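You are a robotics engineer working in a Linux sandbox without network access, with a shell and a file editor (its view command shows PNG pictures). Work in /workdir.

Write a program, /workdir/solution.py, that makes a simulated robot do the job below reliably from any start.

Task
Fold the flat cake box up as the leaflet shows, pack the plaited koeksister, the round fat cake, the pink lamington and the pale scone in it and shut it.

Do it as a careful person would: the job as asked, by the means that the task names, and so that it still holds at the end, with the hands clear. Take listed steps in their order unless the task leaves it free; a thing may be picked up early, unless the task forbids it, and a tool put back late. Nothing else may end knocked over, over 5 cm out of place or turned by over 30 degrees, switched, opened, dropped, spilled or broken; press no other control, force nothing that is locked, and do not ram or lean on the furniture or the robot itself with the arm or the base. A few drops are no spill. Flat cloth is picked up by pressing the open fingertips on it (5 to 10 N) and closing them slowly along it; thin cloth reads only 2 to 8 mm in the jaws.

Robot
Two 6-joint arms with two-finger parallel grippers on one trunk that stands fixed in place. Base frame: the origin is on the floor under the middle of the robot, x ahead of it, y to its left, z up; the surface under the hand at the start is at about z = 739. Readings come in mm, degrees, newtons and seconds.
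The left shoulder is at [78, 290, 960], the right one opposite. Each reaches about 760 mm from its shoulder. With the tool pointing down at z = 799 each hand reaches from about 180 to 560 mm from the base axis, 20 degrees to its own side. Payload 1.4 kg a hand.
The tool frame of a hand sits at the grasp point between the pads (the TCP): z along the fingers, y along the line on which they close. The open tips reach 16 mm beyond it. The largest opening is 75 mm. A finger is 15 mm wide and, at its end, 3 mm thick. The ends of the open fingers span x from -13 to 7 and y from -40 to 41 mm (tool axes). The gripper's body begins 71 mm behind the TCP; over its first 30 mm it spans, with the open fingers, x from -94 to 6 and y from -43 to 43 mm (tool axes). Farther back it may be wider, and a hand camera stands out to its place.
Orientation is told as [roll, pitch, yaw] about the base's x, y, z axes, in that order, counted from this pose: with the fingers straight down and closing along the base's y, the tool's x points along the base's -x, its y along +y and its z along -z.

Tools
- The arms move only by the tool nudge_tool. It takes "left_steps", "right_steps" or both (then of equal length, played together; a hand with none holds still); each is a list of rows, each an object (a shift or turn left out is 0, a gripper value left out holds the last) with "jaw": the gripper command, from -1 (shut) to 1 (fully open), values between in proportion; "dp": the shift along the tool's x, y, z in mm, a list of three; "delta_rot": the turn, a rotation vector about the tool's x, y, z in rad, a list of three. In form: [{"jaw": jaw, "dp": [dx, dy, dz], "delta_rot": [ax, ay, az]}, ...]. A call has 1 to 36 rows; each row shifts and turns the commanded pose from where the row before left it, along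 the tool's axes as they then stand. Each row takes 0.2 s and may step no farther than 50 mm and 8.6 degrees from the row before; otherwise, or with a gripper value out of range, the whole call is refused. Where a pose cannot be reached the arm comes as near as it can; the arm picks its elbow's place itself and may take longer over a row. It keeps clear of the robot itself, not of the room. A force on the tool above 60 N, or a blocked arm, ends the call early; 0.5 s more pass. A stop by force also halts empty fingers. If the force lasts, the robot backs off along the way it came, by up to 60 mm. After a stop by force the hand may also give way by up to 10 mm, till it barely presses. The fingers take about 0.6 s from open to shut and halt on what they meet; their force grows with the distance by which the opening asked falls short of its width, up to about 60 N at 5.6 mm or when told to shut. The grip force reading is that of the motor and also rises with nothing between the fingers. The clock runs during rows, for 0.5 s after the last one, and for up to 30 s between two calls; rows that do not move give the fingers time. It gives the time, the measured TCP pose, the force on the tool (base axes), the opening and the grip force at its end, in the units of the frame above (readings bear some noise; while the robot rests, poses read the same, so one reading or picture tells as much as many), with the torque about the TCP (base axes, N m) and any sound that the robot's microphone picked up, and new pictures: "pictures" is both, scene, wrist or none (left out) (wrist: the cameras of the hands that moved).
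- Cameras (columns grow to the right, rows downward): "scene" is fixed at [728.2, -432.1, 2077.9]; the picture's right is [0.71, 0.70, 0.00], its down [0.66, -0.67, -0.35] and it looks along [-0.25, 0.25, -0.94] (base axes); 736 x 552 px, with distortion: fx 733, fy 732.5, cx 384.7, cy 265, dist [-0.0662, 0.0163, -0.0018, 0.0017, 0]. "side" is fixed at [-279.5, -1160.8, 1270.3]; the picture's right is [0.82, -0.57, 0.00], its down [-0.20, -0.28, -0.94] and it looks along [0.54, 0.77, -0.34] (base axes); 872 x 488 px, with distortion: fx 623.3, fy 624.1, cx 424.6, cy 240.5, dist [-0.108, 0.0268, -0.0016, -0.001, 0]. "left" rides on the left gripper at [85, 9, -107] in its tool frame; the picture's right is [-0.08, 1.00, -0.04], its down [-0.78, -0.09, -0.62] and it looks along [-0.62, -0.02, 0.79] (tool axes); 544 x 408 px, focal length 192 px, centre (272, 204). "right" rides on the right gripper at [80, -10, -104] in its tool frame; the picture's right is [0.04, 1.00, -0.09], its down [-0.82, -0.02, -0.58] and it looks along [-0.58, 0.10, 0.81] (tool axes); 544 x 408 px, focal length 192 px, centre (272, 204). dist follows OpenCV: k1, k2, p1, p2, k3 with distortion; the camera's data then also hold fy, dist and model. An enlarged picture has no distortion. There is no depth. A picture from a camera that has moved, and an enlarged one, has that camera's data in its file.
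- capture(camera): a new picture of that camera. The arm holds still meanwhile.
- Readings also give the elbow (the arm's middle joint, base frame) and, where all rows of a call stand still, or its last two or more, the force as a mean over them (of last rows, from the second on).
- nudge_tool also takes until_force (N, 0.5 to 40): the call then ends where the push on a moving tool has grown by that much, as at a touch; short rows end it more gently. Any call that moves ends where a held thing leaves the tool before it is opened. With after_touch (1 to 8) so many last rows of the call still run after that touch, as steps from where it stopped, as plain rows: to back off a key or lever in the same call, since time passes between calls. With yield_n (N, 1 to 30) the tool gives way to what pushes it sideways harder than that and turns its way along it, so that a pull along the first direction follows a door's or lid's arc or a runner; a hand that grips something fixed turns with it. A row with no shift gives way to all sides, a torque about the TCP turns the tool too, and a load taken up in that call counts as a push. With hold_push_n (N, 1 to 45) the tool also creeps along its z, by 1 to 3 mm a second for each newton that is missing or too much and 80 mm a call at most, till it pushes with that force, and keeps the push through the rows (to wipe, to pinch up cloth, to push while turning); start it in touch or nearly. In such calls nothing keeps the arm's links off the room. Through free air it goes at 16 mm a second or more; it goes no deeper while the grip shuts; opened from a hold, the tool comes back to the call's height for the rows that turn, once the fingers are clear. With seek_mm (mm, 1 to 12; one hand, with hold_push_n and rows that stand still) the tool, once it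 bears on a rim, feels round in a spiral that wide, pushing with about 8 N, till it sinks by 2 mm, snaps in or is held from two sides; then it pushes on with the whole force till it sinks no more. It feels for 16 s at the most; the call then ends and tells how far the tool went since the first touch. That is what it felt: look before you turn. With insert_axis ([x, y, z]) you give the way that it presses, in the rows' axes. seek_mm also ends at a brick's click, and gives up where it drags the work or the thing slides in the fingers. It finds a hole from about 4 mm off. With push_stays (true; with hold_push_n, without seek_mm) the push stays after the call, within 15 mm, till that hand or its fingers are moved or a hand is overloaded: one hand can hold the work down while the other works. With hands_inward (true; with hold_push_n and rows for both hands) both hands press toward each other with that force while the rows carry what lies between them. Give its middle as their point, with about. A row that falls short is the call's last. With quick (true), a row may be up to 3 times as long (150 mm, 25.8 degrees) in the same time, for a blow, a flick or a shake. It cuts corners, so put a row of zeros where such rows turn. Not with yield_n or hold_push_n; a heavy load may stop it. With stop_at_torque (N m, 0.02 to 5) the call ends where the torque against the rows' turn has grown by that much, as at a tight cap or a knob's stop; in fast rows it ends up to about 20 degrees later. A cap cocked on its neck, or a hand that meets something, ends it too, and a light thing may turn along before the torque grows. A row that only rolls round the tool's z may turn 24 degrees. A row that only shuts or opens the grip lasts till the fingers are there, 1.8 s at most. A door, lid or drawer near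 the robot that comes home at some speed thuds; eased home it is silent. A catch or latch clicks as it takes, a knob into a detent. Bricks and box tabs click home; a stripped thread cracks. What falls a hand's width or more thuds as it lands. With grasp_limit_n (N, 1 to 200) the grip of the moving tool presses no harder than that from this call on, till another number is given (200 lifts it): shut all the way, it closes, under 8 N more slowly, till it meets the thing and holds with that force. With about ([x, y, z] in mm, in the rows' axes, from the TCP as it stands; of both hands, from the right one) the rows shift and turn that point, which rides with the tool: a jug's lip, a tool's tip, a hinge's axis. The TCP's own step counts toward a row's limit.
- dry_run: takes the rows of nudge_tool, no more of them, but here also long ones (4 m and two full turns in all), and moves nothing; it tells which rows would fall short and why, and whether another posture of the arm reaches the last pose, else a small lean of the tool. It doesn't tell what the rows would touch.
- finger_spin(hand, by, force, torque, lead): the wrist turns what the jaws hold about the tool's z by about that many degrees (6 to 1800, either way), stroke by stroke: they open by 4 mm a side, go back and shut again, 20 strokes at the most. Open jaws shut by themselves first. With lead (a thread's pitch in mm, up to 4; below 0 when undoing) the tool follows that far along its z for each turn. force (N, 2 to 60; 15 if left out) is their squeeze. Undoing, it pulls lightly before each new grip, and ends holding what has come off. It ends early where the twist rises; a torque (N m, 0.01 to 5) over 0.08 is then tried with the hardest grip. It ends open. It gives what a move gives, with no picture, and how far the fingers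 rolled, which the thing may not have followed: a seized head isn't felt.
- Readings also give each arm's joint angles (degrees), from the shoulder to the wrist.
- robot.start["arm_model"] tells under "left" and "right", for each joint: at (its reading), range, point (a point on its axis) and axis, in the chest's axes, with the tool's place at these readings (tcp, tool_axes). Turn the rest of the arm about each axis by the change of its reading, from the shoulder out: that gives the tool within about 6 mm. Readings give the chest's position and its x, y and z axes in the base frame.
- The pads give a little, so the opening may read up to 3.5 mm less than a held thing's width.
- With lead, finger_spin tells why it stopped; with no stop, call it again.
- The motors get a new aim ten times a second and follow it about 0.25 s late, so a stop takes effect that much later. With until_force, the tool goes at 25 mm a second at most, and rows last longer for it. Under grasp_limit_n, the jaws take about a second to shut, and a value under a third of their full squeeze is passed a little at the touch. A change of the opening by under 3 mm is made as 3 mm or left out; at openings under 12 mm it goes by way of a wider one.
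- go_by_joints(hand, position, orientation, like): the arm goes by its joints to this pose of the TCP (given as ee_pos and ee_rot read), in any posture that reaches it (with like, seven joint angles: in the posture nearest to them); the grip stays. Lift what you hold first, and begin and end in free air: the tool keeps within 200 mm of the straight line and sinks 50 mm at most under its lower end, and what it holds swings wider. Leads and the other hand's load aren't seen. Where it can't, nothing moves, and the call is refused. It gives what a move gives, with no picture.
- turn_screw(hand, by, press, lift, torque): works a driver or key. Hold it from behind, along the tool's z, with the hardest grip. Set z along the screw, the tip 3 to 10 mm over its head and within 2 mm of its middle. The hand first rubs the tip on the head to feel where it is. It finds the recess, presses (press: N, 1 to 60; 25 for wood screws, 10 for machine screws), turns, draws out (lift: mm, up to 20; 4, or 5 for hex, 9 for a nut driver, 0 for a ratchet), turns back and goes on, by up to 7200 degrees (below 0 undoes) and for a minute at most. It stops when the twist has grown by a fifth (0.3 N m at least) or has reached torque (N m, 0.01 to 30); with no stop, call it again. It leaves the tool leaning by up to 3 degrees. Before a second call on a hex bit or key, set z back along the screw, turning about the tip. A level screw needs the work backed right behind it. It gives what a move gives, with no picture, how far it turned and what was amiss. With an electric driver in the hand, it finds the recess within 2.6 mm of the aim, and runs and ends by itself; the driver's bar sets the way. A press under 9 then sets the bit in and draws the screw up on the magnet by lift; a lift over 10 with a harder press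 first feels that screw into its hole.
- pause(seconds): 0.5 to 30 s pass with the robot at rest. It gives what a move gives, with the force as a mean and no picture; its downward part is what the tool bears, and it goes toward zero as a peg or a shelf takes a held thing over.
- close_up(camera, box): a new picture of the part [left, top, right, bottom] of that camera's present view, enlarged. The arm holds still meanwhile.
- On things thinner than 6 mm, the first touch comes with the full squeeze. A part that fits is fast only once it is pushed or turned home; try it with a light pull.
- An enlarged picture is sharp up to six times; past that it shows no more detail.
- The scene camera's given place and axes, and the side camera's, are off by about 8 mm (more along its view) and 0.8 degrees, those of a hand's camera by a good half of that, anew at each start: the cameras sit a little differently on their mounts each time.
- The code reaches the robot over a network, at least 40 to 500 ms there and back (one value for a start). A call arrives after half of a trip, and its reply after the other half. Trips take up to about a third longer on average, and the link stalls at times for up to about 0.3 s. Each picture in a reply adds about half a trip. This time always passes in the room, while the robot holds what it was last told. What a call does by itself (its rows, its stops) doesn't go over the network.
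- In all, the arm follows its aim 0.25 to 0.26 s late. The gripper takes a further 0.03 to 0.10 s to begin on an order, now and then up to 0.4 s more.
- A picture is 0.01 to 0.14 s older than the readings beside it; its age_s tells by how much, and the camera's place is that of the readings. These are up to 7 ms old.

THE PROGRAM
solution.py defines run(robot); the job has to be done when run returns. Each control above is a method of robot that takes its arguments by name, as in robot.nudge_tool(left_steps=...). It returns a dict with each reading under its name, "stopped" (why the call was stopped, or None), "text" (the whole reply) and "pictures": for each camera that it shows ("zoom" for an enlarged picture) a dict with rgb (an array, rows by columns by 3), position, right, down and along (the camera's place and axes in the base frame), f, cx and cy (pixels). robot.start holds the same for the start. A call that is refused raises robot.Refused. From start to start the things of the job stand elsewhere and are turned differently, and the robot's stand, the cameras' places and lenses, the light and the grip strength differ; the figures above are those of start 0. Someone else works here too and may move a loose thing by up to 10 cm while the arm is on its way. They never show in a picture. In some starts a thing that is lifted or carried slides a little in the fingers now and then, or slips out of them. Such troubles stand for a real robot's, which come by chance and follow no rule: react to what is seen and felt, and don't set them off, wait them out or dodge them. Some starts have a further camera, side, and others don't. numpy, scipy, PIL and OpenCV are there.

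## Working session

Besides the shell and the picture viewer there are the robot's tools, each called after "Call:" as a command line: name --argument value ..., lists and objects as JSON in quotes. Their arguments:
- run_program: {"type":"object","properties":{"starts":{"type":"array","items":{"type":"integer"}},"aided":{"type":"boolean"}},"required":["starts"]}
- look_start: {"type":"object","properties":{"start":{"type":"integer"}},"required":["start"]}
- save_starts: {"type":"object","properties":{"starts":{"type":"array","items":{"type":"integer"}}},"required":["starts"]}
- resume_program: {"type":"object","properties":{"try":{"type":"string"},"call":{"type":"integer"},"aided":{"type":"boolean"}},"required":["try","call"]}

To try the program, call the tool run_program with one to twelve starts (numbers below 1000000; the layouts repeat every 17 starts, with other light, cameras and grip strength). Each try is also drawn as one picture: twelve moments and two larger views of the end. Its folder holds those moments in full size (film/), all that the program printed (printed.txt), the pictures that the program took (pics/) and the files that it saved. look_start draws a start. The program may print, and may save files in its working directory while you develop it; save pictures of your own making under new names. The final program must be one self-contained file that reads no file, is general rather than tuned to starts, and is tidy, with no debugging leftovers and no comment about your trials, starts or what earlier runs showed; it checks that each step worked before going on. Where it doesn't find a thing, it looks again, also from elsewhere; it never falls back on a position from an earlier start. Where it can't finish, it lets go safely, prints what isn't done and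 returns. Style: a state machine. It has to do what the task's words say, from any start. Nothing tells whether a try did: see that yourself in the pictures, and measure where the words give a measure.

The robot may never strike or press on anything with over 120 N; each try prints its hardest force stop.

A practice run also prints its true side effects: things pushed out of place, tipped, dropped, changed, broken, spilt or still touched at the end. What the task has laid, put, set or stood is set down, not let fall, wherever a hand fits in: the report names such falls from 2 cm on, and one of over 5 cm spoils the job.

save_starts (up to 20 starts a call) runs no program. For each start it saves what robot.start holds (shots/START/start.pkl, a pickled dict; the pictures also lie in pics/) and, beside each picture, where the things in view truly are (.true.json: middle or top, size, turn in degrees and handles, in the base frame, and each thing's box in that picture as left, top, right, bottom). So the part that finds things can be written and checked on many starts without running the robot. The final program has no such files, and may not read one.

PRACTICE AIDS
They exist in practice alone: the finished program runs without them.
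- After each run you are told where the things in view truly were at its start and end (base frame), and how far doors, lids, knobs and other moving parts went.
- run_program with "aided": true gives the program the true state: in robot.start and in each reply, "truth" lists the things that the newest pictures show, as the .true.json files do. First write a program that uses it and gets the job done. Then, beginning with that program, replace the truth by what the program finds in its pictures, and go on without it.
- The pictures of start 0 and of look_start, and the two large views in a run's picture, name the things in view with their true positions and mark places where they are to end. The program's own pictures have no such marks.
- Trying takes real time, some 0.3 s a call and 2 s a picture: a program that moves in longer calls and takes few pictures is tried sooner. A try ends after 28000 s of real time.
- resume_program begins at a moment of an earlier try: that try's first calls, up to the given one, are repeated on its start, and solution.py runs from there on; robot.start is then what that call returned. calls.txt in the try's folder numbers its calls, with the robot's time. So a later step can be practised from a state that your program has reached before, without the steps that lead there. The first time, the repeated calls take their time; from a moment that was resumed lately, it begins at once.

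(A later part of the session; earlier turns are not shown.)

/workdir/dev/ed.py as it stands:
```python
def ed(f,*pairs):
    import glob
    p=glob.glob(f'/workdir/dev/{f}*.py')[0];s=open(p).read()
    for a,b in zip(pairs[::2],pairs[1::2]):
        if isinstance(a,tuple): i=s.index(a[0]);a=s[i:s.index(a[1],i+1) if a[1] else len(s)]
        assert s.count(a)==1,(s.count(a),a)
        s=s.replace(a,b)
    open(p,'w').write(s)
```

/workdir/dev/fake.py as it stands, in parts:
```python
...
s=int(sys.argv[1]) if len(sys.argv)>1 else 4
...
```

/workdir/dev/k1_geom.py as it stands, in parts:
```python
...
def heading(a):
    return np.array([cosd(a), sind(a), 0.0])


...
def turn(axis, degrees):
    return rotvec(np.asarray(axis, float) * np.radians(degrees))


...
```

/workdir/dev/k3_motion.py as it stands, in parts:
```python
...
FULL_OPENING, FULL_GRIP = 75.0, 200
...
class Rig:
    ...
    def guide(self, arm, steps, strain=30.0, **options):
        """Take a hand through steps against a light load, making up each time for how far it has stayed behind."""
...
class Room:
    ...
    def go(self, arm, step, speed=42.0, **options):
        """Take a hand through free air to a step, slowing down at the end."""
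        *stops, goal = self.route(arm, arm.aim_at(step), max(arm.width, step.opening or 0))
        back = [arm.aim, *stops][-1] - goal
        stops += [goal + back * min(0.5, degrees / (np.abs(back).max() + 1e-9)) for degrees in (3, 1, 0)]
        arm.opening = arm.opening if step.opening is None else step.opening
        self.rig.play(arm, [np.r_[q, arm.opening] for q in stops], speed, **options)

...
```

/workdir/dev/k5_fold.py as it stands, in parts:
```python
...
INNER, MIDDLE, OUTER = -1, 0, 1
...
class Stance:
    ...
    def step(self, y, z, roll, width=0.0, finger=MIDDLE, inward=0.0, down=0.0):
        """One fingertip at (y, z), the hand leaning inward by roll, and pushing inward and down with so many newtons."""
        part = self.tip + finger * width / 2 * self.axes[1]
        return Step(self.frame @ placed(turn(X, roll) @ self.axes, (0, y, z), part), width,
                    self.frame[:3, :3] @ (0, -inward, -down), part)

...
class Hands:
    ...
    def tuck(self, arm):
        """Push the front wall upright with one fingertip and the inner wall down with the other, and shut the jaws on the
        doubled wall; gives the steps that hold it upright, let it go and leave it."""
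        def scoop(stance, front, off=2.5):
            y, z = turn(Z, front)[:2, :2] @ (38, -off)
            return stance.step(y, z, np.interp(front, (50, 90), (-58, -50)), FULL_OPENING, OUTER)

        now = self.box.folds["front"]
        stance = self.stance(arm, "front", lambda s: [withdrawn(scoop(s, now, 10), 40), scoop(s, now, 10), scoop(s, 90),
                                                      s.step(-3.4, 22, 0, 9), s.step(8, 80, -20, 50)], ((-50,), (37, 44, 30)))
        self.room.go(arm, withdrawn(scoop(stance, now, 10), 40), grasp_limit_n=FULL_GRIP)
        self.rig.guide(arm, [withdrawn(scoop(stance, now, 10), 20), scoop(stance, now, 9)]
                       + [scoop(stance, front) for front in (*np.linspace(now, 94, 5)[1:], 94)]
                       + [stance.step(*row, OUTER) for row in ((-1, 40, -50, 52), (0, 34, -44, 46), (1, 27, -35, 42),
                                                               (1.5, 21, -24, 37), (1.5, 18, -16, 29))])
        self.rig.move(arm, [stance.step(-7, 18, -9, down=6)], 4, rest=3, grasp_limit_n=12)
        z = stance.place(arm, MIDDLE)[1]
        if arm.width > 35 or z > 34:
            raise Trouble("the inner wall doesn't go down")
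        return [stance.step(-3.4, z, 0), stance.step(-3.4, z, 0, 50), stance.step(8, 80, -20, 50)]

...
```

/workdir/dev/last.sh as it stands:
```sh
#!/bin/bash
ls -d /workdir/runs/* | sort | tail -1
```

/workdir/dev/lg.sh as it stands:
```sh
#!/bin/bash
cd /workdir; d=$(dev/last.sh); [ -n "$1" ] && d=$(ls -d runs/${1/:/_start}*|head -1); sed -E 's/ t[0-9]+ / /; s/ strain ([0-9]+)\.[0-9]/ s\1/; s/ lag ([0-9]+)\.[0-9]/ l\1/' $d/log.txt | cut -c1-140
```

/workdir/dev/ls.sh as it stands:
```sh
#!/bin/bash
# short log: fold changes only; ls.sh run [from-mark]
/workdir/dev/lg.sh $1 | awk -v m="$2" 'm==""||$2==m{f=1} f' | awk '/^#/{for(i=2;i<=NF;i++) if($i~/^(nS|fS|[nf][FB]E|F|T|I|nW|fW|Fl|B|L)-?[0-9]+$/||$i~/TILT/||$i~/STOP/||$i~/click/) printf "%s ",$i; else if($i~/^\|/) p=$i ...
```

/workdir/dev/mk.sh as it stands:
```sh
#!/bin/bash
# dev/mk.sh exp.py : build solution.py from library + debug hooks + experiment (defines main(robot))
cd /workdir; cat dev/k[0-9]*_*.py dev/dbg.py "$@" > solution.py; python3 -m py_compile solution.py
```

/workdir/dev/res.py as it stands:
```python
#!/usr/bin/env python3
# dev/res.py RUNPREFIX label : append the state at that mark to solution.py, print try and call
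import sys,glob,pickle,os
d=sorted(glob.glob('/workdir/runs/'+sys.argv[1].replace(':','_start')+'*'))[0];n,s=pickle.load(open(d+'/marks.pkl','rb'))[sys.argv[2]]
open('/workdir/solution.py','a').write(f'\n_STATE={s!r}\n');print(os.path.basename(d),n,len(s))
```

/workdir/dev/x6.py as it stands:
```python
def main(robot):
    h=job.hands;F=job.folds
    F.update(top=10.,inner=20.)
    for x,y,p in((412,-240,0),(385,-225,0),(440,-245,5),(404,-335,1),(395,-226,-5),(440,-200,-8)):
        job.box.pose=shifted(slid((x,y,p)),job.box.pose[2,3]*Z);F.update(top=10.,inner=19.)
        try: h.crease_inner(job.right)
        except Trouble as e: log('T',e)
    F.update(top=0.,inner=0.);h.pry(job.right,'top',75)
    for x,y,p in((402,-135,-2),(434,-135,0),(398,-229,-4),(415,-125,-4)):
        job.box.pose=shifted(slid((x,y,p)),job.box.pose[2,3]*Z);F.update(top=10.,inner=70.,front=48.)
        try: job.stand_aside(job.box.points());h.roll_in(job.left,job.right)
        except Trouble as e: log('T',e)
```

```bash
cd /workdir; cat > /tmp/e.py <<'E'
exec(open('dev/ed.py').read())
ed('k5',('        def scoop(stance, front, off=2.5):','                       + [scoop(stance, front) for'),
'''        def scoop(stance, front, off=2.5, back=0.0):
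            y, z = turn(Z, front)[:2, :2] @ (38, -off) + back * heading(32)[:2]
            return stance.step(y, z, np.interp(front, (50, 90), (-58, -50)), FULL_OPENING, OUTER)

        now = self.box.folds["front"]
        stance = self.stance(arm, "front", lambda s: [scoop(s, now, 10, 32), scoop(s, 90), s.step(-3.4, 22, 0, 9), s.step(8, 80, -20, 50)],
                             ((-50, -40), (37, 30, 22)))
        self.room.go(arm, scoop(stance, now, 10, 32), grasp_limit_n=FULL_GRIP)
        self.rig.guide(arm, [scoop(stance, now, 10, 16), scoop(stance, now, 9)]
''')
E
python3 /tmp/e.py; dev/mk.sh dev/x6.py; python3 dev/res.py 057:0 fold_ears; python3 dev/fake.py 0; grep -v '^#' /tmp/fake/log.txt | cut -c1-150 | tail -14; dev/mk.sh dev/x5.py
```

```text
057_start0 207 13760
stance top 2.7 [  0.  132.5   0. ] [-9.2  0.  -3.9]
pin 21.1
stance front 3.5 [-40.   81.5   0. ] [-9.3  0.  -3.7]
ridge 16.0 [60.  75.5 57. ] [-2.1 -9.1 -3.6]
pin 21.1
stance front 8.5 [-50.   81.5   0. ] [-8.  0. -6.]
ridge 29.6 [45.  75.5 57. ] [-5.5 -7.5 -3.6]
pin 12.3
stance front 3.5 [-40.   81.5   0. ] [-9.3  0.  -3.7]
ridge 17.2 [60.  75.5 57. ] [-2.1 -9.6 -2. ]
pin 21.1
stance front 6.5 [-40.   81.5   0. ] [-8.  0. -6.]
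ridge 22.9 [45.  75.5 57. ] [-5.9 -7.8 -2. ]
== end 571 cpu 4.2
```

Call:
run_program --starts '[0,2,5,12,1]' --aided true

```text
start 0: the program ran to its end; ended at 1351 s after 594 calls; force stops 0; side effects: none; picture: runs/058_start0/film.png
truly, at the start (base frame, mm): flat cake box middle [359.0, -237.0, 740.0], turned 178.0 degrees; plaited koeksister middle [391.0, 74.0, 753.0], turned -19.0 degrees; flat cake box inside top [359.0, -239.0, 742.0], turned 178.0 degrees; round fat cake middle [437.0, 127.0, 758.0], turned -175.0 degrees; pink lamington middle [520.0, 161.0, 758.0], turned -27.0 degrees; pale scone middle [551.0, 233.0, 756.0], turned 106.0 degrees; flat cake box front wall middle [362.0, -130.0, 740.0], turned to -0.0 degrees (shut 90.0, open 0.0); flat cake box right front ear middle [250.0, -126.0, 740.0], turned to -0.0 degrees (shut 90.0, open 0.0); flat cake box wall top middle [363.0, -101.0, 740.0], turned to -0.0 degrees (shut 90.0, open 0.0); flat cake box inner wall middle [364.0, -72.0, 740.0], turned to -0.0 degrees (shut 90.0, open 0.0); flat cake box right side middle [247.0, -234.0, 740.0], turned to 0.0 degrees (shut 90.0, open 0.0); flat cake box left front ear middle [474.0, -133.0, 740.0], turned to -0.0 degrees (shut 90.0, open 0.0); flat cake box left side middle [471.0, -240.0, 740.0], turned to 0.0 degrees (shut 90.0, open 0.0); flat cake box back wall middle [356.0, -344.0, 740.0], turned to -0.0 degrees (shut 90.0, open 0.0); flat cake box right back ear middle [244.0, -340.0, 740.0], turned to 0.0 degrees (shut 90.0, open 0.0); enamel cake tray middle [485.0, 144.0, 745.0], turned -49.0 degrees
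truly, at the end (base frame, mm): flat cake box middle [404.0, -124.0, 740.0], turned 176.0 degrees; plaited koeksister middle [378.0, -96.0, 752.0], turned -7.0 degrees; flat cake box inside top [404.0, -125.0, 742.0], turned 176.0 degrees; round fat cake middle [365.0, -152.0, 757.0], turned 155.0 degrees; pink lamington middle [451.0, -99.0, 756.0], turned 86.0 degrees; pale scone middle [437.0, -162.0, 755.0], turned 85.0 degrees; flat cake box right back ear middle [341.0, -198.0, 766.0], turned to 89.7 degrees (shut 90.0, open 0.0); flat cake box right lid wing middle [324.0, -123.0, 769.0], turned to 97.5 degrees (shut 90.0, open 0.0); flat cake box right side middle [318.0, -118.0, 766.0], turned to 90.8 degrees (shut 90.0, open 0.0); flat cake box lid middle [403.0, -131.0, 788.0], turned to 94.7 degrees (shut 90.0, open 0.0); flat cake box back wall middle [398.0, -206.0, 766.0], turned to 87.7 degrees (shut 90.0, open 0.0); flat cake box left back ear middle [456.0, -206.0, 765.0], turned to 89.6 degrees (shut 90.0, open 0.0); flat cake box wall top middle [409.0, -45.0, 791.0], turned to 92.2 degrees (shut 90.0, open 0.0); flat cake box lid flap middle [408.0, -54.0, 764.0], turned to 85.0 degrees (shut 90.0, open 0.0); flat cake box inner wall middle [409.0, -49.0, 766.0], turned to 87.0 degrees (shut 90.0, open 0.0); flat cake box front wall middle [409.0, -42.0, 766.0], turned to 89.5 degrees (shut 90.0, open 0.0)
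truly, parts that move: flat cake box front wall turns from 90 (shut) to 0 (open) degrees: -0 at the start, -0.1 to 90.9 on the way, 89.5 at the end; flat cake box right front ear turns from 90 (shut) to 0 (open) degrees: -0 at the start, -74.1 to 157.9 on the way, 89.6 at the end; flat cake box wall top turns from 90 (shut) to 0 (open) degrees: -0 at the start, -0.7 to 93.9 on the way, 92.2 at the end; flat cake box inner wall turns from 90 (shut) to 0 (open) degrees: -0 at the start, -0 to 137.2 on the way, 87 at the end; flat cake box right side turns from 90 (shut) to 0 (open) degrees: 0 at the start, 0 to 159.6 on the way, 90.8 at the end; flat cake box left front ear turns from 90 (shut) to 0 (open) degrees: -0 at the start, -73.9 to 153.3 on the way, 89.6 at the end; flat cake box left side turns from 90 (shut) to 0 (open) degrees: 0 at the start, 0 to 159.9 on the way, 91.5 at the end; flat cake box back wall turns from 90 (shut) to 0 (open) degrees: -0 at the start, -0.7 to 90.6 on the way, 87.7 at the end

start 2: the program ran to its end; ended at 1200 s after 595 calls; force stops 0; side effects: none; picture: runs/058_start2/film.png
truly, at the start (base frame, mm): flat cake box middle [440.0, -336.0, 746.0], turned -160.0 degrees; plaited koeksister middle [653.0, 31.0, 758.0], turned -113.0 degrees; flat cake box inside top [441.0, -338.0, 748.0], turned -160.0 degrees; round fat cake middle [463.0, 109.0, 762.0], turned -59.0 degrees; pink lamington middle [546.0, 112.0, 761.0], turned 124.0 degrees; pale scone middle [577.0, 49.0, 762.0], turned 4.0 degrees; flat cake box inner wall middle [383.0, -182.0, 746.0], turned to -0.0 degrees (shut 90.0, open 0.0); flat cake box wall top middle [393.0, -209.0, 746.0], turned to -0.0 degrees (shut 90.0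, open 0.0); flat cake box right front ear middle [298.0, -274.0, 746.0], turned to -0.0 degrees (shut 90.0, open 0.0); flat cake box front wall middle [403.0, -236.0, 746.0], turned to -0.0 degrees (shut 90.0, open 0.0); flat cake box right side middle [335.0, -375.0, 746.0], turned to 0.0 degrees (shut 90.0, open 0.0); flat cake box left front ear middle [508.0, -197.0, 746.0], turned to -0.0 degrees (shut 90.0, open 0.0); flat cake box left side middle [545.0, -298.0, 746.0], turned to 0.0 degrees (shut 90.0, open 0.0); flat cake box right back ear middle [372.0, -475.0, 746.0], turned to 0.0 degrees (shut 90.0, open 0.0); flat cake box back wall middle [477.0, -437.0, 746.0], turned to -0.0 degrees (shut 90.0, open 0.0); flat cake box left back ear middle [582.0, -398.0, 746.0], turned to 0.0 degrees (shut 90.0, open 0.0)
truly, at the end (base frame, mm): flat cake box middle [413.0, -131.0, 746.0], turned 178.0 degrees; plaited koeksister middle [653.0, 31.0, 758.0], turned -113.0 degrees; flat cake box inside top [413.0, -133.0, 748.0], turned 178.0 degrees; round fat cake middle [463.0, 109.0, 762.0], turned -59.0 degrees; pink lamington middle [546.0, 112.0, 761.0], turned 124.0 degrees; pale scone middle [577.0, 49.0, 762.0], turned 4.0 degrees; flat cake box right lid wing middle [305.0, -341.0, 746.0], turned to 0.1 degrees (shut 90.0, open 0.0); flat cake box right back ear middle [353.0, -207.0, 771.0], turned to 90.6 degrees (shut 90.0, open 0.0); flat cake box right side middle [327.0, -129.0, 772.0], turned to 90.4 degrees (shut 90.0, open 0.0); flat cake box lid middle [407.0, -341.0, 746.0], turned to 0.0 degrees (shut 90.0, open 0.0); flat cake box back wall middle [410.0, -239.0, 746.0], turned to -0.0 degrees (shut 90.0, open 0.0); flat cake box lid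 flap middle [404.0, -438.0, 746.0], turned to 0.0 degrees (shut 90.0, open 0.0); flat cake box left back ear middle [469.0, -212.0, 772.0], turned to 88.1 degrees (shut 90.0, open 0.0); flat cake box right front ear middle [359.0, -51.0, 771.0], turned to 89.1 degrees (shut 90.0, open 0.0); flat cake box wall top middle [417.0, -19.0, 790.0], turned to 39.0 degrees (shut 90.0, open 0.0); flat cake box inner wall middle [416.0, -44.0, 797.0], turned to 80.3 degrees (shut 90.0, open 0.0)
truly, parts that move: flat cake box inner wall turns from 90 (shut) to 0 (open) degrees: -0 at the start, -0.1 to 136.9 on the way, 80.3 at the end; flat cake box wall top turns from 90 (shut) to 0 (open) degrees: -0 at the start, -0.3 to 70.3 on the way, 39 at the end; flat cake box right front ear turns from 90 (shut) to 0 (open) degrees: -0 at the start, -77.3 to 151.7 on the way, 89.1 at the end; flat cake box front wall turns from 90 (shut) to 0 (open) degrees: -0 at the start, -0.3 to 90.7 on the way, 52.1 at the end; flat cake box right side turns from 90 (shut) to 0 (open) degrees: 0 at the start, 0 to 160.6 on the way, 90.4 at the end; flat cake box left front ear turns from 90 (shut) to 0 (open) degrees: -0 at the start, -76.5 to 150.7 on the way, 88 at the end; flat cake box left side turns from 90 (shut) to 0 (open) degrees: 0 at the start, 0 to 160.4 on the way, 89.4 at the end; flat cake box right back ear turns from 90 (shut) to 0 (open) degrees: 0 at the start, -77.2 to 156.1 on the way, 90.6 at the end
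gave up fold_front

start 5: the program ran to its end; ended at 1840 s after 789 calls; force stops 0; side effects: none; picture: runs/058_start5/film.png
truly, at the start (base frame, mm): flat cake box middle [360.0, -262.0, 742.0], turned 174.0 degrees; plaited koeksister middle [382.0, 193.0, 755.0], turned -163.0 degrees; flat cake box inside top [360.0, -264.0, 744.0], turned 174.0 degrees; round fat cake middle [399.0, 135.0, 759.0], turned 60.0 degrees; pink lamington middle [387.0, 46.0, 758.0], turned 20.0 degrees; pale scone middle [406.0, -16.0, 758.0], turned 128.0 degrees; flat cake box front wall middle [372.0, -155.0, 742.0], turned to -0.0 degrees (shut 90.0, open 0.0); flat cake box wall top middle [376.0, -127.0, 742.0], turned to -0.0 degrees (shut 90.0, open 0.0); flat cake box right front ear middle [261.0, -142.0, 742.0], turned to -0.0 degrees (shut 90.0, open 0.0); flat cake box right side middle [249.0, -249.0, 742.0], turned to 0.0 degrees (shut 90.0, open 0.0); flat cake box inner wall middle [379.0, -98.0, 742.0], turned to -0.0 degrees (shut 90.0, open 0.0); flat cake box left front ear middle [484.0, -168.0, 742.0], turned to -0.0 degrees (shut 90.0, open 0.0); flat cake box left side middle [472.0, -274.0, 742.0], turned to 0.0 degrees (shut 90.0, open 0.0); flat cake box back wall middle [348.0, -368.0, 742.0], turned to -0.0 degrees (shut 90.0, open 0.0); flat cake box right back ear middle [237.0, -355.0, 742.0], turned to 0.0 degrees (shut 90.0, open 0.0); flat cake box left back ear middle [460.0, -380.0, 742.0], turned to 0.0 degrees (shut 90.0, open 0.0)
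truly, at the end (base frame, mm): flat cake box middle [391.0, -212.0, 742.0], turned -179.0 degrees; plaited koeksister middle [369.0, -187.0, 754.0], turned -178.0 degrees; flat cake box inside top [391.0, -213.0, 744.0], turned -179.0 degrees; round fat cake middle [429.0, -251.0, 758.0], turned -22.0 degrees; pink lamington middle [439.0, -186.0, 757.0], turned 0.0 degrees; pale scone middle [357.0, -250.0, 757.0], turned -167.0 degrees; flat cake box right lid wing middle [315.0, -296.0, 856.0], turned to 100.4 degrees (shut 90.0, open 0.0); flat cake box lid flap middle [393.0, -288.0, 949.0], turned to 24.9 degrees (shut 90.0, open 0.0); flat cake box lid middle [394.0, -313.0, 856.0], turned to 51.3 degrees (shut 90.0, open 0.0); flat cake box right back ear middle [335.0, -291.0, 768.0], turned to 89.9 degrees (shut 90.0, open 0.0); flat cake box right side middle [305.0, -214.0, 768.0], turned to 90.5 degrees (shut 90.0, open 0.0); flat cake box back wall middle [393.0, -310.0, 762.0], turned to 48.8 degrees (shut 90.0, open 0.0); enamel cake tray middle [409.0, 85.0, 747.0], turned -174.0 degrees; flat cake box left lid wing middle [473.0, -292.0, 856.0], turned to 96.6 degrees (shut 90.0, open 0.0); flat cake box wall top middle [390.0, -133.0, 794.0], turned to 82.2 degrees (shut 90.0, open 0.0); flat cake box left back ear middle [451.0, -289.0, 768.0], turned to 88.6 degrees (shut 90.0, open 0.0)
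truly, parts that move: flat cake box front wall turns from 90 (shut) to 0 (open) degrees: -0 at the start, -0.1 to 90.7 on the way, 89.5 at the end; flat cake box wall top turns from 90 (shut) to 0 (open) degrees: -0 at the start, -0.6 to 84.8 on the way, 82.2 at the end; flat cake box right front ear turns from 90 (shut) to 0 (open) degrees: -0 at the start, -58.4 to 157.7 on the way, 89.6 at the end; flat cake box right side turns from 90 (shut) to 0 (open) degrees: 0 at the start, 0 to 157.5 on the way, 90.5 at the end; flat cake box inner wall turns from 90 (shut) to 0 (open) degrees: -0 at the start, -0 to 137.1 on the way, 96.9 at the end; flat cake box left front ear turns from 90 (shut) to 0 (open) degrees: -0 at the start, -77.1 to 152.6 on the way, 89.6 at the end; flat cake box left side turns from 90 (shut) to 0 (open) degrees: 0 at the start, 0 to 160.7 on the way, 88.8 at the end; flat cake box back wall turns from 90 (shut) to 0 (open) degrees: -0 at the start, -4 to 90.5 on the way, 48.8 at the end
shut trouble: something holds the right hand back

start 12: the program ran to its end; ended at 397 s after 227 calls; force stops 1, the hardest at 60 N; side effects: none; picture: runs/058_start12/film.png
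truly, at the start (base frame, mm): flat cake box middle [463.0, -175.0, 735.0], turned -163.0 degrees; plaited koeksister middle [635.0, 110.0, 747.0], turned 127.0 degrees; flat cake box inside top [464.0, -177.0, 736.0], turned -163.0 degrees; round fat cake middle [691.0, 167.0, 752.0], turned -79.0 degrees; pink lamington middle [712.0, 267.0, 751.0], turned 123.0 degrees; pale scone middle [787.0, 286.0, 750.0], turned 163.0 degrees; flat cake box right front ear middle [325.0, -104.0, 735.0], turned to -0.0 degrees (shut 90.0, open 0.0); flat cake box front wall middle [433.0, -72.0, 735.0], turned to -0.0 degrees (shut 90.0, open 0.0); flat cake box wall top middle [424.0, -44.0, 735.0], turned to -0.0 degrees (shut 90.0, open 0.0); flat cake box right side middle [356.0, -207.0, 735.0], turned to 0.0 degrees (shut 90.0, open 0.0); flat cake box inner wall middle [416.0, -17.0, 735.0], turned to -0.0 degrees (shut 90.0, open 0.0); flat cake box left front ear middle [540.0, -40.0, 735.0], turned to -0.0 degrees (shut 90.0, open 0.0); flat cake box right back ear middle [386.0, -309.0, 735.0], turned to 0.0 degrees (shut 90.0, open 0.0); flat cake box back wall middle [494.0, -278.0, 735.0], turned to -0.0 degrees (shut 90.0, open 0.0); flat cake box left side middle [571.0, -143.0, 735.0], turned to 0.0 degrees (shut 90.0, open 0.0); flat cake box left back ear middle [601.0, -246.0, 735.0], turned to 0.0 degrees (shut 90.0, open 0.0)
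truly, at the end (base frame, mm): flat cake box middle [414.0, -237.0, 735.0], turned -179.0 degrees; plaited koeksister middle [635.0, 110.0, 747.0], turned 127.0 degrees; flat cake box inside top [414.0, -238.0, 736.0], turned -179.0 degrees; round fat cake middle [691.0, 167.0, 752.0], turned -79.0 degrees; pink lamington middle [712.0, 267.0, 751.0], turned 123.0 degrees; pale scone middle [787.0, 286.0, 750.0], turned 163.0 degrees; flat cake box right back ear middle [313.0, -339.0, 761.0], turned to -35.5 degrees (shut 90.0, open 0.0); flat cake box right lid wing middle [315.0, -451.0, 735.0], turned to 0.0 degrees (shut 90.0, open 0.0); flat cake box right side middle [328.0, -238.0, 761.0], turned to 91.5 degrees (shut 90.0, open 0.0); flat cake box lid middle [416.0, -446.0, 735.0], turned to 0.1 degrees (shut 90.0, open 0.0); flat cake box back wall middle [415.0, -344.0, 735.0], turned to -0.1 degrees (shut 90.0, open 0.0); flat cake box lid flap middle [418.0, -543.0, 735.0], turned to 0.1 degrees (shut 90.0, open 0.0); flat cake box left back ear middle [523.0, -342.0, 749.0], turned to 0.0 degrees (shut 90.0, open 0.0); flat cake box left lid wing middle [518.0, -448.0, 735.0], turned to 0.2 degrees (shut 90.0, open 0.0); flat cake box right front ear middle [309.0, -136.0, 761.0], turned to -35.3 degrees (shut 90.0, open 0.0); flat cake box inner wall middle [411.0, -72.0, 735.0], turned to 0.0 degrees (shut 90.0, open 0.0)
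truly, parts that move: flat cake box right front ear turns from 90 (shut) to 0 (open) degrees: -0 at the start, -74 to -0 on the way, -35.3 at the end; flat cake box front wall turns from 90 (shut) to 0 (open) degrees: -0 at the start, -0 to 0.3 on the way, 0.2 at the end; flat cake box wall top turns from 90 (shut) to 0 (open) degrees: -0 at the start, -0 to -0 on the way, 0 at the end; flat cake box right side turns from 90 (shut) to 0 (open) degrees: 0 at the start, 0 to 159.7 on the way, 91.5 at the end; flat cake box inner wall turns from 90 (shut) to 0 (open) degrees: -0 at the start, -0 to -0 on the way, 0 at the end; flat cake box left front ear turns from 90 (shut) to 0 (open) degrees: -0 at the start, -0 to 0.1 on the way, 0 at the end; flat cake box right back ear turns from 90 (shut) to 0 (open) degrees: 0 at the start, -74 to 0 on the way, -35.5 at the end; flat cake box back wall turns from 90 (shut) to 0 (open) degrees: -0 at the start, -0.4 to 0.2 on the way, -0.1 at the end
fold_sides trouble: the right arm stopped: stopped in row 2 (right hand): the force on the tool passed its limit at 60 N (the readings are from after the stop); the commanded pose is now the measured one
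gave up fold_sides

start 1: the program ran to its end; ended at 1403 s after 712 calls; force stops 0; side effects: cake lamington broken; cake box lid is still touched; cake box flap is still touched; picture: runs/058_start1/film.png
truly, at the start (base frame, mm): flat cake box middle [426.0, -342.0, 749.0], turned -172.0 degrees; plaited koeksister middle [651.0, 99.0, 761.0], turned -180.0 degrees; flat cake box inside top [427.0, -344.0, 751.0], turned -172.0 degrees; round fat cake middle [747.0, -108.0, 766.0], turned -147.0 degrees; pink lamington middle [719.0, -52.0, 766.0], turned -142.0 degrees; pale scone middle [674.0, 20.0, 766.0], turned 75.0 degrees; flat cake box right front ear middle [301.0, -251.0, 749.0], turned to -0.0 degrees (shut 90.0, open 0.0); flat cake box front wall middle [412.0, -236.0, 749.0], turned to -0.0 degrees (shut 90.0, open 0.0); flat cake box wall top middle [408.0, -207.0, 749.0], turned to -0.0 degrees (shut 90.0, open 0.0); flat cake box inner wall middle [404.0, -179.0, 749.0], turned to -0.0 degrees (shut 90.0, open 0.0); flat cake box right side middle [315.0, -358.0, 749.0], turned to 0.0 degrees (shut 90.0, open 0.0); flat cake box left front ear middle [523.0, -220.0, 749.0], turned to -0.0 degrees (shut 90.0, open 0.0); flat cake box right back ear middle [330.0, -463.0, 749.0], turned to 0.0 degrees (shut 90.0, open 0.0); flat cake box left side middle [538.0, -327.0, 749.0], turned to 0.0 degrees (shut 90.0, open 0.0); flat cake box back wall middle [441.0, -448.0, 749.0], turned to -0.0 degrees (shut 90.0, open 0.0); flat cake box left back ear middle [552.0, -433.0, 749.0], turned to 0.0 degrees (shut 90.0, open 0.0)
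truly, at the end (base frame, mm): flat cake box middle [392.0, -103.0, 749.0], turned -176.0 degrees; plaited koeksister middle [361.0, -81.0, 760.0], turned -176.0 degrees; flat cake box inside top [392.0, -104.0, 751.0], turned -176.0 degrees; round fat cake middle [356.0, -142.0, 765.0], turned -74.0 degrees; pink lamington middle [439.0, -82.0, 765.0], turned -175.0 degrees; pale scone middle [431.0, -135.0, 765.0], turned 52.0 degrees; flat cake box lid flap middle [387.0, -25.0, 843.0], turned to 53.3 degrees (shut 90.0, open 0.0); flat cake box wall top middle [387.0, -24.0, 800.0], turned to 92.4 degrees (shut 90.0, open 0.0); flat cake box lid middle [393.0, -114.0, 827.0], turned to 71.3 degrees (shut 90.0, open 0.0); flat cake box back wall middle [397.0, -185.0, 775.0], turned to 88.1 degrees (shut 90.0, open 0.0); flat cake box front wall middle [387.0, -21.0, 775.0], turned to 89.5 degrees (shut 90.0, open 0.0); flat cake box inner wall middle [387.0, -28.0, 775.0], turned to 86.8 degrees (shut 90.0, open 0.0); flat cake box right back ear middle [339.0, -185.0, 774.0], turned to 89.5 degrees (shut 90.0, open 0.0); flat cake box left back ear middle [454.0, -177.0, 774.0], turned to 89.5 degrees (shut 90.0, open 0.0); flat cake box left front ear middle [444.0, -21.0, 774.0], turned to 89.6 degrees (shut 90.0, open 0.0); flat cake box right front ear middle [330.0, -28.0, 774.0], turned to 89.6 degrees (shut 90.0, open 0.0)
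truly, parts that move: flat cake box right front ear turns from 90 (shut) to 0 (open) degrees: -0 at the start, -78.6 to 158 on the way, 89.6 at the end; flat cake box front wall turns from 90 (shut) to 0 (open) degrees: -0 at the start, -1.9 to 90.6 on the way, 89.5 at the end; flat cake box wall top turns from 90 (shut) to 0 (open) degrees: -0 at the start, -0 to 94 on the way, 92.4 at the end; flat cake box inner wall turns from 90 (shut) to 0 (open) degrees: -0 at the start, -0 to 135.6 on the way, 86.8 at the end; flat cake box right side turns from 90 (shut) to 0 (open) degrees: 0 at the start, 0 to 161 on the way, 90.7 at the end; flat cake box left front ear turns from 90 (shut) to 0 (open) degrees: -0 at the start, -53.4 to 148.9 on the way, 89.6 at the end; flat cake box right back ear turns from 90 (shut) to 0 (open) degrees: 0 at the start, -78.6 to 157.1 on the way, 89.5 at the end; flat cake box left side turns from 90 (shut) to 0 (open) degrees: 0 at the start, 0 to 155.9 on the way, 90.5 at the end
pack trouble: the left arm can't reach [567.  55. 807.]
pack trouble: the left arm can't reach [573.  23. 829.]
pack trouble: the left arm can't reach [574.  27. 829.]
shut trouble: something holds the right hand back
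shut trouble: something holds the right hand back
gave up shut
```

```bash
cd /workdir
for s in 0 1; do echo "## $s"; dev/lg.sh 058:$s | awk '/^ridge/{f=1} /^==/{f=0} f' | sed -E 's/\(l w[0-9]+ g[0-9]+\) //; s/w0 g[0-9]+ ?//; s/\|[0-9]+,-?[0-9]+ y-?[0-9]+ ?//; s/ l\[[^]]*\] F\[[^]]*\] w[0-9]+( g[0-9]+)?/ L/; s/^#[0-9]+ //' | tr '\n' ';' | cut -c1-1800; echo; done
```

```text
## 0
ridge 22.2 [45.  75.5 57. ] [-5.9 -7.8 -2. ];r[52 73 75] F[-2 -1 -1] T54 I124;r[52 75 65] F[6 3 1] s7 l2;r[53 75 58] F[0 1 0] s9 l1;r[52 73 53] F[-3 -1 11] TILT1 T56 I123 W 8.4 28.3;L T53 I112 W 24 24.6 0.0;r[53 74 54] F[3 2 20] T57 I107 W 24.6 0.5;r[52 75 55] F[-3 1 23] T66 I99 W 24.6 0.6;r[50 75 53] F[-1 2 29] T71 I93 W 24.6 0.0;r[52 75 55] F[1 0 3] F88 T65 I98 W 24.6 0.2;L T62 I102 W 18 19.2 0.8;L F90 I111 W 12 12.4 2.0;L I108 W 16.5 16.5 0.3;L I115 W 10.5 10.8 2.8;L T60 I107 W 15.5 15.9 0.4;L T61 I117 W 9.5 9.5 2.0;L T60 I109 W 14.5 14.6 0.5;L I119 STOP:stopped in row 3 (left hand): the held thing left the tool;;r[51 74 54] F[5 4 6] ;L W 8.5 8.9 8.0;L I114 W 13.5 13.8 0.7;L I119 W 7.5 8.4 38.9;L I113 W 12.5 12.4 0.1;L T61 I119 W 6.5 8.4 39.7;L I114 W 11.5 11.6 0.9;L I119 W 5.5 8.4 41.9;r[52 74 54] F[3 2 4] W 8.1 42.8;L T59 I109 W 14.5 14.3 0.7;L I119 W 8.5 8.9 11.1;r[52 74 54] F[5 4 14] W 8.6 11.4;r[53 75 55] F[1 2 19] W 8.6 11.7;r[52 76 55] F[-2 1 25] T60 W 8.6 11.6;r[50 76 54] F[0 3 29] W 8.6 11.4;r[48 76 50] F[-3 1 31] T63 I117 W 8.9 11.6;r[52 75 54] F[-2 -2 1] W 8.9 11.7;L T60 I111 W 13.5 13.8 0.3;L I119 W 7.5 8.1 39.6;r[53 74 55] F[1 0 13] W 8.1 39.9;r[53 75 55] F[1 1 20] W 8.1 39.7;r[52 76 55] F[-3 0 25] W 8.1 39.6;r[50 76 53] F[-3 1 29] W 8.1 39.5;r[49 76 50] F[-3 1 33] W 8.1 39.8;r[55 74 59] F[-5 -3 2] W 8.1 40.0;L T57 I112 W 15.5 15.4 0.3;L I120 W 9.5 9.2 4.0;r[54 75 55] F[-3 -1 12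] T59 W 9.2 3.3;r[54 76 55] F[-1 2 18] T66 I113 W 9.2 4.3;r[53 76 53] F[1 1 25] T76 I104 W 9.5 4.8;r[51 76 52] F[-3 1 28] T80 I100 !heard: click, click W 9.5 5.8;L T94 I87 W 16 15.4 0.0;t848;r[54 76 78] F[1 1 -1] T93;L;r[-109 -83 196] F[2 1 2] w75;L;

## 1
ridge 27.8 [60.  75.5 57. ] [-5.8 -7.3 -3.6];r[64 77 81] F[3 0 0] T57 I122;r[67 77 66] F[-4 -1 1] s5 l2;r[67 76 60] F[0 1 0] s5 l0;r[66 75 54] F[6 3 12] TILT1 T58 I121 W 8.4 26.1;L F89 T55 I103 W 24 24.3 0.1;r[66 75 56] F[-1 -1 16] W 24.3 0.5;r[65 73 53] F[0 2 21] F90 T84 I80 W 24.3 0.0;r[63 73 50] F[1 2 27] T88 I75 W 24.3 0.1;r[66 73 53] F[-1 -1 0] F87 T66 I87 W 24.6 0.2;L F88 T64 I99 W 18 18.1 1.2;L F90 T67 I110 nBE92 W 12 10.5 1.5;L F89 T63 I102 W 16.5 16.5 1.9;L F90 T67 I112 W 10.5 10.0 0.1;L F89 T63 I104 W 15.5 15.4 1.4;L F90 T67 I112 W 9.5 9.2 5.9;L T64 I105 W 14.5 14.3 1.5;L T67 I113 W 8.5 8.6 21.9;L T65 I109 W 13.5 11.9 1.8;L T67 I113 W 7.5 8.9 12.7;L T66 I110 W 12.5 10.8 1.9;L T67 I113 W 6.5 8.4 34.2;L T66 I108 W 11.5 11.9 1.5;L T68 I112 W 5.5 8.4 38.3;r[63 72 53] F[-1 -1 1] W 8.4 38.2;L F89 T64 I104 W 14.5 14.9 1.4;L F90 T68 I112 W 8.5 8.9 18.5;r[63 70 52] F[-1 -2 11] W 8.9 17.5;r[63 71 52] F[1 0 19] W 8.9 18.8;r[61 71 51] F[0 1 23] T73 I107 W 8.9 18.8;r[59 71 46] F[1 0 27] T80 I100 !heard: click, click W 9.2 19.9;L T94 I86 W 16 16.2 0.0;t777;r[64 77 83] F[8 2 -1] T93;L;r[-118 -63 190] F[2 0 0] w75;L;
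```

```bash
cd /workdir; for s in 2 5; do echo "## $s"; dev/ls.sh 058:$s fold_ears | awk '/== fold_front /{print;exit} {print}' | grep -v '^ *W' | cut -c1-250; done
```

```text
## 2
 == fold_ears 302
[1.9] I6 nS92 nFE90 |433,-252 y4 == fold_front1 312
[1.9] T7 I41 nFE89 T4 I44 T-0 I18 |433,-268 y2 == fold_front2 322
[1.9] T11 I46 fBE89 T1 I22 fS92 nFE88 |432,-268 y2 == fold_front3 332
[3.1] T14 I55 nFE89 T1 I28 |432,-265 y2 == fold_front4 342
[3.1] T2 I30 T4 I32 T13 I57 T1 I30 nFE88 |433,-262 y2 == fold_front5 354
[2.6] T12 I58 T1 I32 |433,-259 y2 == fold_front6 364
[14.0] T9 I55 T0 I128 I78 I74 |437,-263 y2 == fold_front7 375
[12.7] T2 T5 I84 F44 T6 I87 F42 F20 T3 I74 |437,-265 y1 == fold_front8 385
[14.0] F65 T5 I76 nFE89 I77 F34 T3 I74 |438,-268 y1 == fold_front9 395
[14.0] F37 F89 T2 I50 F48 I66 |438,-266 y1 == fold_front10 405
place [ 425.4 -110.8  742.7] -2.0
[2.0] nS91 |415,-135 y-2 == fold_front11 414
pin 20.1
[10.2] F50 TILT1 F57 B1 TILT2 F67 TILT1 F80 F84 TILT4 F88 B4 TILT2 F90 T3 I78 B2 nFE90 fFE90 F90 T6 I96 B0 F90 T8 I110 T10 I129 T19 I137 T21 TILT1 T46 I127 T52 I125 T55 I123 ridge 23.3 [45.  75.5 57. ] [-5.7 -8.  -2. ]
T57 I122 TILT1 T58 F89 T42 I115 T43 fS91 F90 T44 I119 F90 T48 I125 T44 I123 T49 I125 T45 I121 T51 I124 T46 I121 T53 I123 T48 I120 T55 I122 T46 I124 TILT1 T55 I123 T49 T56 T57 T48 I119 T51 I124 nS92 STOP:stopped T54 T56 I122 T53 STOP:stopped T54 T55 I
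pin 19.0
[10.2] F54 TILT1 F62 F71 F83 F86 B1 TILT3 B3 TILT1 F85 B1 F83 F88 T35 I90 F86 T40 I103 F90 T47 I125 fFE90 TILT2 T50 I124 B-2 T57 I122 B-0 TILT1 ridge 23.2 [45.  75.5 57. ] [-5.4 -8.1 -2. ]
T55 I108 T56 I106 T66 I98 T70 I93 F88 T54 I103 F89 T55 I111 F90 T57 I119 T53 I114 T56 I121 T52 I115 T57 I121 T54 I116 T58 I121 T55 I116 T59 I120 T57 I119 nBE91 T59 I121 T56 I118 T58 I121 T54 I115 T58 I120 T60 I119 T63 I117 T56 I118 T58 I120 T60 I119 
place [ 425.4 -110.8  742.7] -2.0
[14.0] nS90 |413,-131 y-2 == fold_front14 595
 == end 595
## 5
 == fold_ears 225
[2.1] T6 I39 nS92 nFE90 T5 I41 T0 I19 nS90 fS90 nFE89 |392,-331 y2 == fold_front1 235
[2.6] T13 I63 nFE90 T0 I33 |393,-326 y2 == fold_front2 245
[14.0] T5 I58 T-0 I130 I81 I75 |402,-325 y0 == fold_front3 256
[11.2] T3 I85 fFE90 F42 T5 I93 fBE90 F11 T0 I73 |402,-329 y0 == fold_front4 266
[11.4] T1 I77 F60 T3 I85 F30 T1 I76 |403,-326 y0 == fold_front5 276
[14.0] F32 F91 I48 nFE93 fFE93 F50 I67 fFE90 |404,-322 y-1 == fold_front6 286
place [ 397.1 -230.5  741.4] -2.0
[11.4] |400,-229 y-2 == fold_front7 295
pin 12.0
[8.5] F59 F70 F84 F86 TILT1 F90 B1 I73 B-0 T2 I87 T6 I108 fFE91 T7 I128 fFE90 T17 I137 nFE90 TILT1 T40 I130 TILT1 T47 I126 TILT1 T51 I125 ridge 26.0 [60.  75.5 57. ] [-5.8 -7.3 -3.6]
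T55 I123 TILT1 T56 T54 I104 T57 I102 T73 I97 F88 T64 I92 F89 T61 I104 F90 T62 I114 F89 T58 I106 F90 I118 F89 T56 I109 F90 T59 I120 F89 T58 I110 F90 T60 I119 T56 I114 T59 I120 T56 I115 T59 I121 I115 T60 I120 F89 T58 I110 F90 T61 I119 T62 I118 T64 I115
pin 12.1
[9.0] F54 F63 F72 TILT1 F85 fFE89 F87 TILT2 F89 B2 fFE90 B-0 F90 F86 T42 I83 F89 T47 I93 TILT1 F90 T60 I115 B-4 L3 TILT3 T62 L-0 TILT1 T66 B1 TILT1 TILT1 ridge 21.9 [60.  75.5 57. ] [-2.4 -8.4 -4.8]
F88 T53 I102 fS89 F89 T54 I111 F90 T56 I119 F89 T54 I111 F90 T57 I120 T55 I115 T57 I120 F90 T55 I114 T56 I118 B-0 STOP:stopped F90 T58 I120 T56 I117 T59 I120 T56 I119 TILT1 T58 I121 T57 I117 TILT1 T59 I120 F90 T56 I113 F90 T59 I120 T56 I117 T59 I120 
pin 11.9
[7.5] F61 F71 F82 fFE89 F87 TILT2 F90 B2 nFE91 fFE90 B-0 F87 T42 I81 T49 I95 F90 T58 I116 nFE90 TILT6 T63 B-3 L-2 T65 B0 L0 TILT1 ridge 17.9 [60.  75.5 57. ] [-2.2 -9.1 -3.6]
I104 T74 I93 T76 I92 F89 T80 I87 T63 I95 T62 I107 F90 T63 I114 T60 I108 T61 I116 T59 I110 T62 I118 T59 I112 T62 I118 T60 I114 T62 I118 T60 I113 T62 I118 T61 I114 T62 I118 T59 I111 T62 I118 T63 T85 I96 STOP:stopped T83 |379,-229 y-2 == fold_front10 52
 == fold_front 523
```

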